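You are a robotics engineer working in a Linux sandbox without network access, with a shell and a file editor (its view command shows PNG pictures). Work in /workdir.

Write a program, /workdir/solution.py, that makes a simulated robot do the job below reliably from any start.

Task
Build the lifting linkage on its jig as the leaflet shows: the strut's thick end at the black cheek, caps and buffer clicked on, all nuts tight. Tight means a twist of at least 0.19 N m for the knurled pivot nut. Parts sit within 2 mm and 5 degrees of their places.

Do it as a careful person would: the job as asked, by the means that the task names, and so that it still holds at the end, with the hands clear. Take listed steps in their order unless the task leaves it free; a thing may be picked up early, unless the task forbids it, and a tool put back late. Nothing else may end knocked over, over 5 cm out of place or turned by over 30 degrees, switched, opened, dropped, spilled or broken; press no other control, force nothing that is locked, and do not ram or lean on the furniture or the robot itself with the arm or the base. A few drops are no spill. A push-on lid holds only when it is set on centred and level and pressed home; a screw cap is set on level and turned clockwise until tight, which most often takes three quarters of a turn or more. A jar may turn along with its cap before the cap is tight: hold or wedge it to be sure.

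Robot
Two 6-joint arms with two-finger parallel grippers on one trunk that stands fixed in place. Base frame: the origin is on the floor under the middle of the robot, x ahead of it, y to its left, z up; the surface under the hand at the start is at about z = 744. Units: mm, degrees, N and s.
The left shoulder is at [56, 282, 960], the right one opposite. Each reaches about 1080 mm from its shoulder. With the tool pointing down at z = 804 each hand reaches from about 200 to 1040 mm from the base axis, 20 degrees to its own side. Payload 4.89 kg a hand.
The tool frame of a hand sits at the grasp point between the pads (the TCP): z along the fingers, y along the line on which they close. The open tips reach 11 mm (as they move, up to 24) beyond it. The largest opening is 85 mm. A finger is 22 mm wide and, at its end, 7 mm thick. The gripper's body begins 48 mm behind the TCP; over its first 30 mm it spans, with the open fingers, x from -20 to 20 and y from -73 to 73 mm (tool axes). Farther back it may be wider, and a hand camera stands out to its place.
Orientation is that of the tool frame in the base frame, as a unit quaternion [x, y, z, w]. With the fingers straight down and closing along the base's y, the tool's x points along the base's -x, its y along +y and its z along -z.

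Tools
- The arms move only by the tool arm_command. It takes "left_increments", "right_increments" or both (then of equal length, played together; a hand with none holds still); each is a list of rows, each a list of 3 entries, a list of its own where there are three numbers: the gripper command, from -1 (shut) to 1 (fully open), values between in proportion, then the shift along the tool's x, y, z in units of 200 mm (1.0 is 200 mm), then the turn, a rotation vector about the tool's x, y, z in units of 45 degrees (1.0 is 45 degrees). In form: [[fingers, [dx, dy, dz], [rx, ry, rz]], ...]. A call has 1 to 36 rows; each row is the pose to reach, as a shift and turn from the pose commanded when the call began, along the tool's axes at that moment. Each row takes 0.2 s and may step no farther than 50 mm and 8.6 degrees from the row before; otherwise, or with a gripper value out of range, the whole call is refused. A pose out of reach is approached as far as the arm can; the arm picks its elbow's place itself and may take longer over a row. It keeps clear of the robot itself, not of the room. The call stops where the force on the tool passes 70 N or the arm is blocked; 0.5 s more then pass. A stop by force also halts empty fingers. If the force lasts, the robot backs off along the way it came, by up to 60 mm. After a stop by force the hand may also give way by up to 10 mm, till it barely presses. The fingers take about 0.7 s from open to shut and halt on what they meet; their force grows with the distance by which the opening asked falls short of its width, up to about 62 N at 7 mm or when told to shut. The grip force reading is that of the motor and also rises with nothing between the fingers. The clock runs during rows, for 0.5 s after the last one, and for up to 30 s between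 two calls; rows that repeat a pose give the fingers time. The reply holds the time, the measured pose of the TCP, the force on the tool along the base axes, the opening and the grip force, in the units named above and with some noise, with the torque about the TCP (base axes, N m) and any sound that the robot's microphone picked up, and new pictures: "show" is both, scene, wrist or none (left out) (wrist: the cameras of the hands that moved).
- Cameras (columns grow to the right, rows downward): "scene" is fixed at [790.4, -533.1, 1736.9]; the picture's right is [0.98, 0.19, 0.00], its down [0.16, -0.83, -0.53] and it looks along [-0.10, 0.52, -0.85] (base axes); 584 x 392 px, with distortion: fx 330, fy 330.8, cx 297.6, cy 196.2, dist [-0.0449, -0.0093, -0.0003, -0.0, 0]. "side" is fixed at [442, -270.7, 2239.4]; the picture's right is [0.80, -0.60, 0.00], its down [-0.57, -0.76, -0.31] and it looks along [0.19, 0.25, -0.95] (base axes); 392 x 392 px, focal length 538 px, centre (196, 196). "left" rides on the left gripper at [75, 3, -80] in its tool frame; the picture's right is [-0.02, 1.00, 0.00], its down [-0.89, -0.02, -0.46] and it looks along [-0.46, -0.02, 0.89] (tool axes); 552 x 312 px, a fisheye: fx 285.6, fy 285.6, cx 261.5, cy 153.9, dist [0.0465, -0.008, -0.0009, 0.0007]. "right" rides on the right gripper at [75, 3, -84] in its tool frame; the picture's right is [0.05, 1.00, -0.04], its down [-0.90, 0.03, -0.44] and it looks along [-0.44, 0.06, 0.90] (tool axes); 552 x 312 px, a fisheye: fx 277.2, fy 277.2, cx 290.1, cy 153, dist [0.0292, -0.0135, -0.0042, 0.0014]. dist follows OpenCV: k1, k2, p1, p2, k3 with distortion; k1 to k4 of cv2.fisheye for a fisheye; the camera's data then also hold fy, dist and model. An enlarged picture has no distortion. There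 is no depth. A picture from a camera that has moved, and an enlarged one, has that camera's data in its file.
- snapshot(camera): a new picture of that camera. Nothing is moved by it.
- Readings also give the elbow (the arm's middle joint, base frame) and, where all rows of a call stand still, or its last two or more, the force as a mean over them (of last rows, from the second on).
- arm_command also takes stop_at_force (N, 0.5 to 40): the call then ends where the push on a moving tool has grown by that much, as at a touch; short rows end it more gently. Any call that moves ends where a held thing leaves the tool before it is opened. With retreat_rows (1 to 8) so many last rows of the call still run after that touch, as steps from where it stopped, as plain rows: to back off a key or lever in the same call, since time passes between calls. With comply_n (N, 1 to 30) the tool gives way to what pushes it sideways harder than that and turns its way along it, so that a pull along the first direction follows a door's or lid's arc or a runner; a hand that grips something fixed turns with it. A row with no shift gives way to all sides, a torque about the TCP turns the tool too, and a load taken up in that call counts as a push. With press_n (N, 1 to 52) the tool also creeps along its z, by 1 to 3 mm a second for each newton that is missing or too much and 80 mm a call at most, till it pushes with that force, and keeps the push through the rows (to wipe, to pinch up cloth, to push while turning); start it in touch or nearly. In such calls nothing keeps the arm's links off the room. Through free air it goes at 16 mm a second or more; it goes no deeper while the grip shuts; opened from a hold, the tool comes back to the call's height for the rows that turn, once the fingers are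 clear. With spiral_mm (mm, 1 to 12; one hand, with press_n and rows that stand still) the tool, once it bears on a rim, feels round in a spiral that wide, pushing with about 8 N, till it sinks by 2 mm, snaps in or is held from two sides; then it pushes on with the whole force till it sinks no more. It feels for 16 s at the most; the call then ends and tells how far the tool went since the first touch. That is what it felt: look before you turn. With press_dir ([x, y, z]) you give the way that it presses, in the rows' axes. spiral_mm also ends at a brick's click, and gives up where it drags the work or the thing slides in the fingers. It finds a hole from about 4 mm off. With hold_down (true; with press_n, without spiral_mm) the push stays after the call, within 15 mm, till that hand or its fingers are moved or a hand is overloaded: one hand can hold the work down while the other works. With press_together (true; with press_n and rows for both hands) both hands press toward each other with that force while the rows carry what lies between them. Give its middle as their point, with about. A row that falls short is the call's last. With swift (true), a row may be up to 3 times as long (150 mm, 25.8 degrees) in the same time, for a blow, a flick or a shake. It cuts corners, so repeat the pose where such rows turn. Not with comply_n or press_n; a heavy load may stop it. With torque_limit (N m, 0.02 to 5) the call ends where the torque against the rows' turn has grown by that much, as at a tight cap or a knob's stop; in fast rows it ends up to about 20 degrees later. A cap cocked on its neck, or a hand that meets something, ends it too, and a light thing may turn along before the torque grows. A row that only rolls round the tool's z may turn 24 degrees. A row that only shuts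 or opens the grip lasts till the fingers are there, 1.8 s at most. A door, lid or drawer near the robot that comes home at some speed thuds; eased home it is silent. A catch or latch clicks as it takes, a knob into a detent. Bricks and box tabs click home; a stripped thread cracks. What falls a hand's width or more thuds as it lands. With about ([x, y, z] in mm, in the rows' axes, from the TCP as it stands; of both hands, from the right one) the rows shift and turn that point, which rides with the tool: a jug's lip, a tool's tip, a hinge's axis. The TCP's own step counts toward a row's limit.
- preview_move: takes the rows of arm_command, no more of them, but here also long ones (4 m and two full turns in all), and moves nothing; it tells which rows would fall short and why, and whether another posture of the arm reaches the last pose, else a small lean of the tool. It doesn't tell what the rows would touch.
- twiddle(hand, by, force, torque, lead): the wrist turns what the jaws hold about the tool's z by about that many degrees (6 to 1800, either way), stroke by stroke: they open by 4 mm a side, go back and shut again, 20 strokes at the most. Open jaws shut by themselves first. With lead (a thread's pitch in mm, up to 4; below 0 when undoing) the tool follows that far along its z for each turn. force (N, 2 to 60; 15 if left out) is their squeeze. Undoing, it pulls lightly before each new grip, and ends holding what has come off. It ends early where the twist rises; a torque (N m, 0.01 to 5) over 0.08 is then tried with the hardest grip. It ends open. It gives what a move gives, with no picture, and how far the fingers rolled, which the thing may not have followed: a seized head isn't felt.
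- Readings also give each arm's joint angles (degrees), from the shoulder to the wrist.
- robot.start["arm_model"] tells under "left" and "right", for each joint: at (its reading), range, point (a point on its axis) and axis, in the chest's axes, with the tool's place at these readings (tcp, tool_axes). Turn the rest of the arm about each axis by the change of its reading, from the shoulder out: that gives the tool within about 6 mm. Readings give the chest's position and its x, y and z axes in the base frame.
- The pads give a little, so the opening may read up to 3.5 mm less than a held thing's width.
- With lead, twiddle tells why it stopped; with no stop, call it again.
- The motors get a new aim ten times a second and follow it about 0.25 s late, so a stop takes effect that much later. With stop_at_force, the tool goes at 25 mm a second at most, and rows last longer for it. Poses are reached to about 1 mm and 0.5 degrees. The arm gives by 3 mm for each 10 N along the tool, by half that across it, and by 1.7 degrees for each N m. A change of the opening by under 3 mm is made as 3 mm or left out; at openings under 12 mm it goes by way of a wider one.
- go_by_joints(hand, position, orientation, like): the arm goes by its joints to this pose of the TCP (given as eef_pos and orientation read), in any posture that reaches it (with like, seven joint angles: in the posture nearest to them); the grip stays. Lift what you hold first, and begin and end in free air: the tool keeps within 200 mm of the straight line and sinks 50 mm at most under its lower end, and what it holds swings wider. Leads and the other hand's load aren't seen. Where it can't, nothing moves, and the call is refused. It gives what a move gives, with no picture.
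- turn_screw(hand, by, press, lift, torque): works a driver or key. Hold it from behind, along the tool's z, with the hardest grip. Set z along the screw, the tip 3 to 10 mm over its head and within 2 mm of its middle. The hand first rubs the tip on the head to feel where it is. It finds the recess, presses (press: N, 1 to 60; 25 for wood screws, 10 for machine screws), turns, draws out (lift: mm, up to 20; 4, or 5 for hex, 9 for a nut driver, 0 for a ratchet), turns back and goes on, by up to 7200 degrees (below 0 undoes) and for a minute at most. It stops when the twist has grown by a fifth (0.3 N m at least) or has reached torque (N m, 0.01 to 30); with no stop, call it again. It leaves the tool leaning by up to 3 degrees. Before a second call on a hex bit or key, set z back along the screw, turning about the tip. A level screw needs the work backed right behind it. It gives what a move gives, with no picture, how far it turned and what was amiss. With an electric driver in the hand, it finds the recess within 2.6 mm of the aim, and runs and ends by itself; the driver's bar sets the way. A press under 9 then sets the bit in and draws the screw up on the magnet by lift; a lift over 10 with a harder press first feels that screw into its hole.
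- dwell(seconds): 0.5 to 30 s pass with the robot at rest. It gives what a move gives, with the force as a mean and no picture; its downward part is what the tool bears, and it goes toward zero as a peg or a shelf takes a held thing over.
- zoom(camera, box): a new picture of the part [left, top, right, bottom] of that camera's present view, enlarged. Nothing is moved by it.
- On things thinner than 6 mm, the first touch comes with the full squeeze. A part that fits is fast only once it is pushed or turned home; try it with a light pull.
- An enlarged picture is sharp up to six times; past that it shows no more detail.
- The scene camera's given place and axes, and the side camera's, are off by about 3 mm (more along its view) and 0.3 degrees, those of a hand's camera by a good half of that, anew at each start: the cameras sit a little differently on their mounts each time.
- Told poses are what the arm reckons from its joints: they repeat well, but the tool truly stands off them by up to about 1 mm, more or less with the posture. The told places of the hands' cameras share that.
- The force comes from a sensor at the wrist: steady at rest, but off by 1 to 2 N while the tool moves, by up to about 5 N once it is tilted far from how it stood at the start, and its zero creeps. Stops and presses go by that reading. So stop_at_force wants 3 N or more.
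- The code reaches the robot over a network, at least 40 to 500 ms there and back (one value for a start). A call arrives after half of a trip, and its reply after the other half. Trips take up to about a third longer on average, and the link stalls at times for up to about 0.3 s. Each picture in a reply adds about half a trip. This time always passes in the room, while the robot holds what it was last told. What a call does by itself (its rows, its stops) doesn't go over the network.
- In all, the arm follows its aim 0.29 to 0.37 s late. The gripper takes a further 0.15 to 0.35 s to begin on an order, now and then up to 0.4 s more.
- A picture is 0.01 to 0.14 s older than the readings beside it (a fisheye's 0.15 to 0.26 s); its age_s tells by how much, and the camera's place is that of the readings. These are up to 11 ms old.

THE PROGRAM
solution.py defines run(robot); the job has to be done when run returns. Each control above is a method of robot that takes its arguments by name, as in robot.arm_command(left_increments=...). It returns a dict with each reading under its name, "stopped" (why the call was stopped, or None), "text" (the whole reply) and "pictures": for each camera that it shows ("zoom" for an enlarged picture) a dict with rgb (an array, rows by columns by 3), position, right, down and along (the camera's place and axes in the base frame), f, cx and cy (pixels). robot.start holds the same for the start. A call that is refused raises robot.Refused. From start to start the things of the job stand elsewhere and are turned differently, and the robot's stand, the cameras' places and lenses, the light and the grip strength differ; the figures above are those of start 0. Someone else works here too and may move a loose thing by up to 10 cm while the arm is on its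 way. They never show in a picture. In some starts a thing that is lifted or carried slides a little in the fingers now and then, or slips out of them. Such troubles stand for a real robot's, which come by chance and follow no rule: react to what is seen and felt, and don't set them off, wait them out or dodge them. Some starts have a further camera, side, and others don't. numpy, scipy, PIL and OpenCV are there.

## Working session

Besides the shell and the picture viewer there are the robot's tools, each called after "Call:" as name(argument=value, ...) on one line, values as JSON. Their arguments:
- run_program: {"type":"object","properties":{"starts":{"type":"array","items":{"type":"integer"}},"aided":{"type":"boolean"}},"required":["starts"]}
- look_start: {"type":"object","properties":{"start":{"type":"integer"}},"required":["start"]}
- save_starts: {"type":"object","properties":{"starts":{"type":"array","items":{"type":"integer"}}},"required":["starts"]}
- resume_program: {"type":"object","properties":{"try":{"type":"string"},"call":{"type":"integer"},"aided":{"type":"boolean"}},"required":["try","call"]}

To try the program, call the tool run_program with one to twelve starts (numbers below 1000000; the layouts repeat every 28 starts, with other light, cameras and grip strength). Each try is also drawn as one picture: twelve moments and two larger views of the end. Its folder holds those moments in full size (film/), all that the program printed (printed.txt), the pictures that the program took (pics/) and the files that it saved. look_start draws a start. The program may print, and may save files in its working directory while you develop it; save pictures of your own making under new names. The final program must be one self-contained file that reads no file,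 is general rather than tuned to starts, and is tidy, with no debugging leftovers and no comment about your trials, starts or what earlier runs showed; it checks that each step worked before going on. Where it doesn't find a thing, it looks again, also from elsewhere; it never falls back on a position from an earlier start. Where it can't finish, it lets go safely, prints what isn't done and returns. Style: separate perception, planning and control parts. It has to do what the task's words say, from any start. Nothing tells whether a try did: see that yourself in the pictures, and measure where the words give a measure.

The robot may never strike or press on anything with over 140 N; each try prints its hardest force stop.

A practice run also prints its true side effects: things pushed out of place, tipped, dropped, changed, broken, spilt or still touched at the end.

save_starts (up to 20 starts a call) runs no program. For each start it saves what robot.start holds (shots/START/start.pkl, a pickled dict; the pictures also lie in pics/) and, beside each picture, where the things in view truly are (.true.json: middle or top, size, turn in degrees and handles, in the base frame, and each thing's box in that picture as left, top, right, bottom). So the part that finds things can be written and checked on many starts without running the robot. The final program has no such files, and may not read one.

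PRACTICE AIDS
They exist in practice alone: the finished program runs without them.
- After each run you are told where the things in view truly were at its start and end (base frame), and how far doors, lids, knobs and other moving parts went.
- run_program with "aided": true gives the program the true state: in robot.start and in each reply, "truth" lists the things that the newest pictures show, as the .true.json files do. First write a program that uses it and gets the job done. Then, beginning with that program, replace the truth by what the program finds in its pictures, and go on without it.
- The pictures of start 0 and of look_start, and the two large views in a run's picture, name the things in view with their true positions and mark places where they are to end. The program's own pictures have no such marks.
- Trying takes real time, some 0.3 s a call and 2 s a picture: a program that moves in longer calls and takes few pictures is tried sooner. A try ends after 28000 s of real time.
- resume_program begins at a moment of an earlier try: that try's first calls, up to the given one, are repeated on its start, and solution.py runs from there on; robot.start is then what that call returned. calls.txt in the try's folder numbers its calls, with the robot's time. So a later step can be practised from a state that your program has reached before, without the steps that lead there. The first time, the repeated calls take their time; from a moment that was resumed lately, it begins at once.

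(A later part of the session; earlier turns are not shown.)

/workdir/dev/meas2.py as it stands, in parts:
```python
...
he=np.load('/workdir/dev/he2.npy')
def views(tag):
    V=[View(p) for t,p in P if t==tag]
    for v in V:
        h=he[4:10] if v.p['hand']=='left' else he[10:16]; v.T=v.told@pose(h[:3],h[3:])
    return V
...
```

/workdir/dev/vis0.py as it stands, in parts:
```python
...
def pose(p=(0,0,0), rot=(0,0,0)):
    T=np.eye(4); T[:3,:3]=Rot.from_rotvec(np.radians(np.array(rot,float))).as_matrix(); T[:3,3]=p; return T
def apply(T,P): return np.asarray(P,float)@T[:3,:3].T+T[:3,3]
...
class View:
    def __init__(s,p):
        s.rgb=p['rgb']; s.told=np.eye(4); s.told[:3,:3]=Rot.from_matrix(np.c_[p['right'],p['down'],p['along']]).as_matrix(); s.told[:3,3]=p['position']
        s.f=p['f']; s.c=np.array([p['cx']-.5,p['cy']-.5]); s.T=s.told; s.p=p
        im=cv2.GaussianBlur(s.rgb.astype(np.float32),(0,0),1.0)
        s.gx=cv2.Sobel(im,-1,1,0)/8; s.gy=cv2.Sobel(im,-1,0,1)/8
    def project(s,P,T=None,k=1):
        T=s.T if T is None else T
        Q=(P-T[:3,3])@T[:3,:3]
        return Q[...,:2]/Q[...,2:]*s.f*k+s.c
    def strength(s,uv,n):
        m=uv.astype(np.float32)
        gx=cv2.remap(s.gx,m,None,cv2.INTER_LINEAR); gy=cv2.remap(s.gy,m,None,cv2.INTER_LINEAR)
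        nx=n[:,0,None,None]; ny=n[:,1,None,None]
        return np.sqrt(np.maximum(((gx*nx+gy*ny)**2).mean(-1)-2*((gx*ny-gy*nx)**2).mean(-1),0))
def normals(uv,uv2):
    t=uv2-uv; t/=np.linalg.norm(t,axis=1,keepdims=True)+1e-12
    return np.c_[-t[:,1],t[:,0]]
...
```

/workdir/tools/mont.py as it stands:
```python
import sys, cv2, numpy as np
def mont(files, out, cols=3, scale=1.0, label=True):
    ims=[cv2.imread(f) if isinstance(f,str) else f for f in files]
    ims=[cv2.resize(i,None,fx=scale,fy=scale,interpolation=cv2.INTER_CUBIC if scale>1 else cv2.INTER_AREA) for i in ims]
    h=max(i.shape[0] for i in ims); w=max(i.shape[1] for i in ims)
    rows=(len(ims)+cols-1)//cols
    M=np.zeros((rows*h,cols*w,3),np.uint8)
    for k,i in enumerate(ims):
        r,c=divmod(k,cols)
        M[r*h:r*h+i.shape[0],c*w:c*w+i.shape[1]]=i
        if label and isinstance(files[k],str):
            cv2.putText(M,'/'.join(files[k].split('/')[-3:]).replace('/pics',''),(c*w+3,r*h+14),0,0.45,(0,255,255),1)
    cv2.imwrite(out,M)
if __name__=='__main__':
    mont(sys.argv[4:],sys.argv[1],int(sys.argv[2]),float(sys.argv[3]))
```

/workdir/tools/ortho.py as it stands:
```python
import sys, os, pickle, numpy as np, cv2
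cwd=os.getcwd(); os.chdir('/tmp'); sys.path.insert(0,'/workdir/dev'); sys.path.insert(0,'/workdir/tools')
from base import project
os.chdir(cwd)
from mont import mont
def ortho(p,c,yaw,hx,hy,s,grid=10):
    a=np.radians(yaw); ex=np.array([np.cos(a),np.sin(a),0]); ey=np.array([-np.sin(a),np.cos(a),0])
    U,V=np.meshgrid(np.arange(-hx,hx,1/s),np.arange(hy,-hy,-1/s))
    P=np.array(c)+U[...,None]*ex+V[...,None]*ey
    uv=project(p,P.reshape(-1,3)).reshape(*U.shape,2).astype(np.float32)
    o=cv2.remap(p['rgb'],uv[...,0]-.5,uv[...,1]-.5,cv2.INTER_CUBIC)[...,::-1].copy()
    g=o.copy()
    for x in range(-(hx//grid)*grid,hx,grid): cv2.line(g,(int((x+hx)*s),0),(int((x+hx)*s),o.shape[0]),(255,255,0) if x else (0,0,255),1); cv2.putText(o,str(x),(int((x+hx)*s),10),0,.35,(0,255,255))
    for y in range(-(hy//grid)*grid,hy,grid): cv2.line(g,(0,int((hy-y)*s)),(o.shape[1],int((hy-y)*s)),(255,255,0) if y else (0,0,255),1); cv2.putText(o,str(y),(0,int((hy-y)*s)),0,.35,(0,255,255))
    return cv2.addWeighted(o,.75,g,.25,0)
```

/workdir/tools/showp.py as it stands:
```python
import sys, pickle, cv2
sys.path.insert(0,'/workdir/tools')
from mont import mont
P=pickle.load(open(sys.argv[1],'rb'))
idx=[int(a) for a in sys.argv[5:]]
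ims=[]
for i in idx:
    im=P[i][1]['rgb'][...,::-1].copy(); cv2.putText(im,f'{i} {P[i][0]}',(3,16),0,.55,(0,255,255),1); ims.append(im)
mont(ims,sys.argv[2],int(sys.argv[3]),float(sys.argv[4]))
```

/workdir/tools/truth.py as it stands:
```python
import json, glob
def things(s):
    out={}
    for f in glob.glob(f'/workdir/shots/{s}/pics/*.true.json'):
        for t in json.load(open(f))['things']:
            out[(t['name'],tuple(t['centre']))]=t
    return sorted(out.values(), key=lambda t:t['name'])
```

```bash
cd /workdir; ls runs; cat runs/*_start8/log.txt | cut -c1-200 | head -8; python3 tools/showp.py runs/*_start8/pics.pkl view/a.png 6 0.6 6 7 8 2 1 0 11 10 9 3 4 5
```

```text
003_start0
004_start0
006_start2
007_start11
007_start28
007_start5
007_start8
right move [ 480 -560 1090] err [-0.2  0.2 -0.1] [ 0.11 -0.11 -0.11] F [ 0.3 -0.4  0.4] open 85.1 0.1 t 1.5 stop None st 491.9 [-36.1, -9.1, 0.0, 106.1, 97.0, 89.8, -36.1]
left move [ 527.6  598.2 1082.6] err [-0.56  0.34 -0.15] [ 0.04 -0.05  0.23] F [ 0.7 -0.3  0.4] open 85.1 0.0 t 5.1 stop None st 595.0 [-31.8, 9.2, 0.0, 86.7, 80.5, 99.4, -30.4]
left move [ 527.6  358.2 1082.6] err [-0.16 -0.36  0.15] [-0.24  0.06 -0.08] F [-0.2  0.9 -0.2] open 85.1 0.0 t 7.6 stop None st 579.7 [-7.8, 6.0, 0.0, 89.8, 77.7, 92.2, -7.4]
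left move [ 527.6  118.2 1082.6] err [-1.26 -0.16 -0.95] [0.   0.06 0.  ] F [ 0.   1.  -0.3] open 85.1 0.0 t 10.1 stop None st 637.1 [16.7, 16.2, 0.0, 77.6, 76.4, 84.9, 15.9]
left move [ 765.5  118.2 1092.5] err [ 0.02 -0.06  0.36] [ 0.23 -0.32 -0.02] F [-0.1  0.7 -0.5] open 85.1 0.1 t 12.8 stop None st 788.3 [12.6, 46.0, 0.0, 30.6, 69.0, 88.5, 12.5]
left move [ 765.5  358.2 1092.5] err [ 0.22  0.04 -0.04] [ 0.11  0.38 -0.01] F [ 0.  -0.2 -0.2] open 85.1 0.0 t 15.3 stop None st 741.5 [-5.6, 34.8, 0.0, 49.6, 76.1, 90.9, -5.5]
left move [ 765.5  598.2 1092.5] err [ 0.52  0.14 -0.44] [-0.24 -0.32 -0.1 ] F [ 0.1 -0.2 -0.5] open 85.1 0.0 t 17.8 stop None st 754.3 [-23.8, 37.7, 0.0, 45.3, 75.8, 92.9, -23.7]
left move [ 420  560 1090] err [ 0.  -0.5  0.6] [ 0.11 -0.11 -0.11] F [ 0.4  0.1 -0.2] open 85.1 0.1 t 20.4 stop None st 455.3 [-41.5, -17.6, 0.0, 112.4, 94.9, 90.0, -41.6]
```

View /workdir/view/a.png

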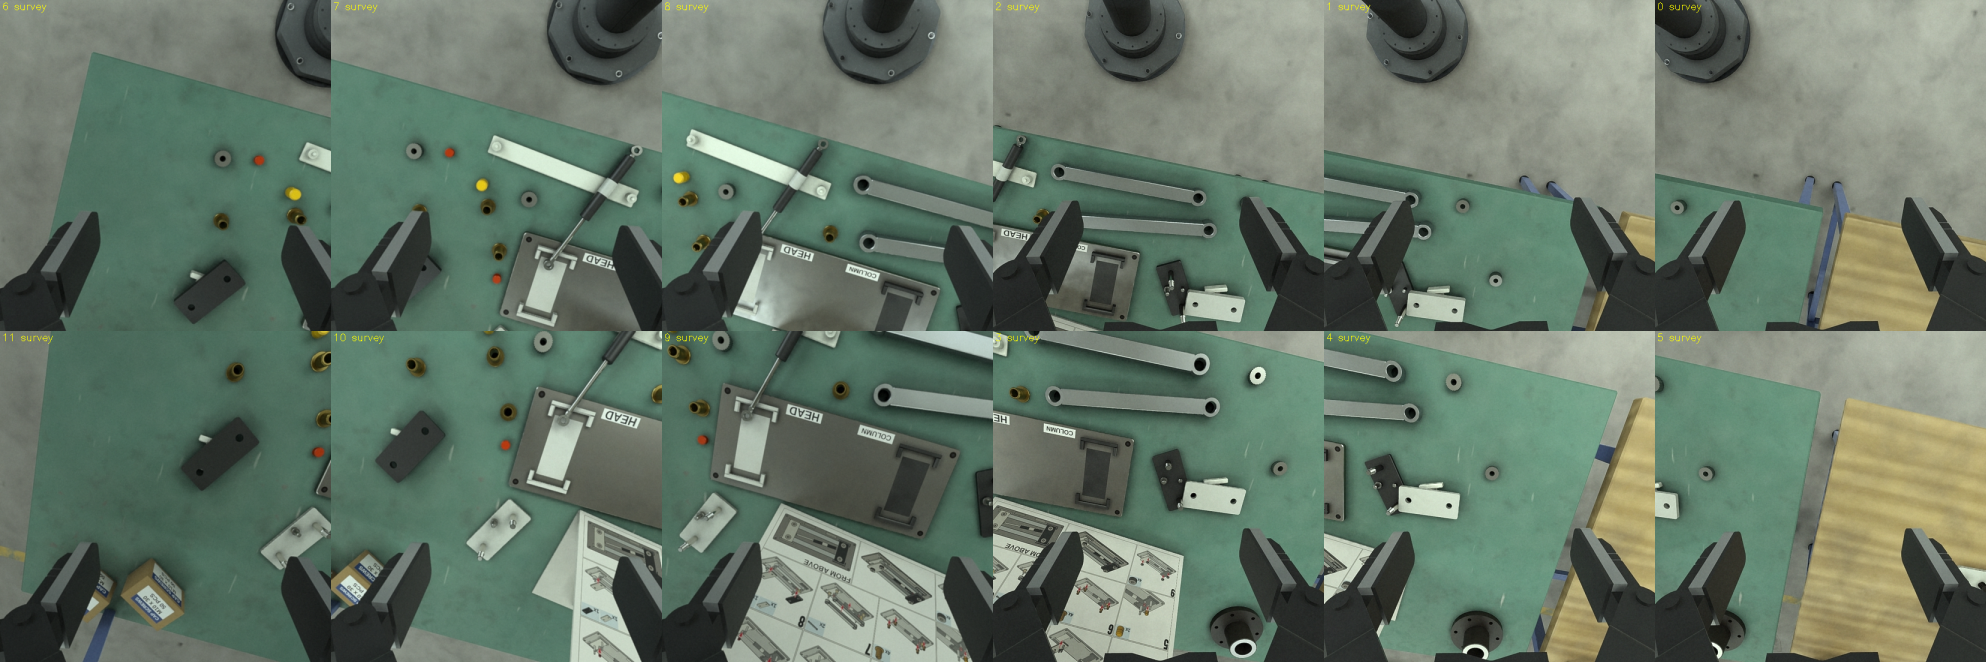

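```bash
cd /workdir; python3 - <<'EOF'
import sys; sys.path.insert(0,'tools'); sys.path.insert(0,'dev')
from ortho import ortho
from meas2 import *
from truth import things
def cal(v):
    p=dict(v.p); p['position']=v.T[:3,3]; p['right'],p['down'],p['along']=v.T[:3,:3].T; return p
a=ortho(cal(views('s')[0]),[493.74,-136.5,Z+20.2],-91.05,140,20,6,5)
b=ortho(cal(views('bar1')[0]),[546.77,343.03,Z+21.7],-95.06,35,20,6,5)
c=ortho(cal(views('s1')[0]),[495.98,-14.15,Z+20.2],-91.05,35,20,6,5)
d=ortho(cal(views('s2')[0]),[491.5,-258.84,Z+20.2],-91.05,35,20,6,5)
J=pose(he[:3],(0,0,he[3]))
e=ortho(cal(views('jhead')[0]),apply(J,[160,60,6]),he[3],35,20,6,5)
cv2.imwrite('view/a.png',np.vstack([a,np.hstack([b,c,d,e])]))
# guide profile: lines along jig x at (y,z)
for tag,cx in (('jhead',140),('jcol',-140)):
  V=views(tag); ys=np.arange(58,75,.1); zs=np.arange(-1,14,.1); M=np.zeros((len(zs),len(ys)))
  for v in V:
   for sg in (-1,1):
    for j,y in enumerate(ys):
        Q=apply(J,np.stack(np.broadcast_arrays(cx+np.linspace(-22,22,12)[:,None],sg*y,zs[None]),-1))
        n=normals(v.project(Q[:,70]),v.project(Q[:,70]+.1*J[:3,0]))
        S=v.strength(v.project(Q),n); M[:,j]+=(S/(S+5)).mean(0)/len(V)/2
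  pk=np.argwhere((M==maximum_filter(M,7))&(M>.2)); pk=sorted(pk,key=lambda p:-M[p[0],p[1]])[:7]
  print(tag,' '.join('y%.1f z%.1f(%.2f)'%(ys[j],zs[i],M[i,j]) for i,j in pk))
for s in range(20):
    T=things(s); z=np.median([t['foot_top_z'][0] for t in T]); print([t['foot_top_z'][0]-z for t in T if 'outer' in t['name']].__repr__().replace('np.float64',''),end=' ')
EOF
```

```text
jhead y69.4 z6.6(0.80) y62.2 z4.4(0.76) y63.2 z-1.0(0.63) y70.3 z3.6(0.61) y64.2 z6.7(0.54) y71.0 z-0.9(0.51) y60.4 z12.5(0.49)
jcol y69.3 z6.8(0.72) y62.2 z4.6(0.63) y62.3 z-0.3(0.56) y60.0 z11.8(0.52) y64.1 z6.7(0.46) y63.8 z-1.0(0.45) y64.4 z2.6(0.45)
[(13.0), (13.0)] [(11.0), (11.0)] [(11.0), (11.0)] [(13.0), (13.0)] [(12.0), (12.0)] [(12.0), (12.0)] [(11.0), (11.0)] [(12.0), (12.0)] [(12.0), (13.0)] [(12.0), (12.0)] [(11.0), (11.0)] [(12.0), (12.0)] [(12.0), (12.0)] [(12.0), (12.0)] [(12.0), (12.0)] [(12.0), (12.0)] [(11.0), (11.0)] [(13.0), (13.0)] [(12.0), (12.0)] [(13.0), (13.0)] 
```

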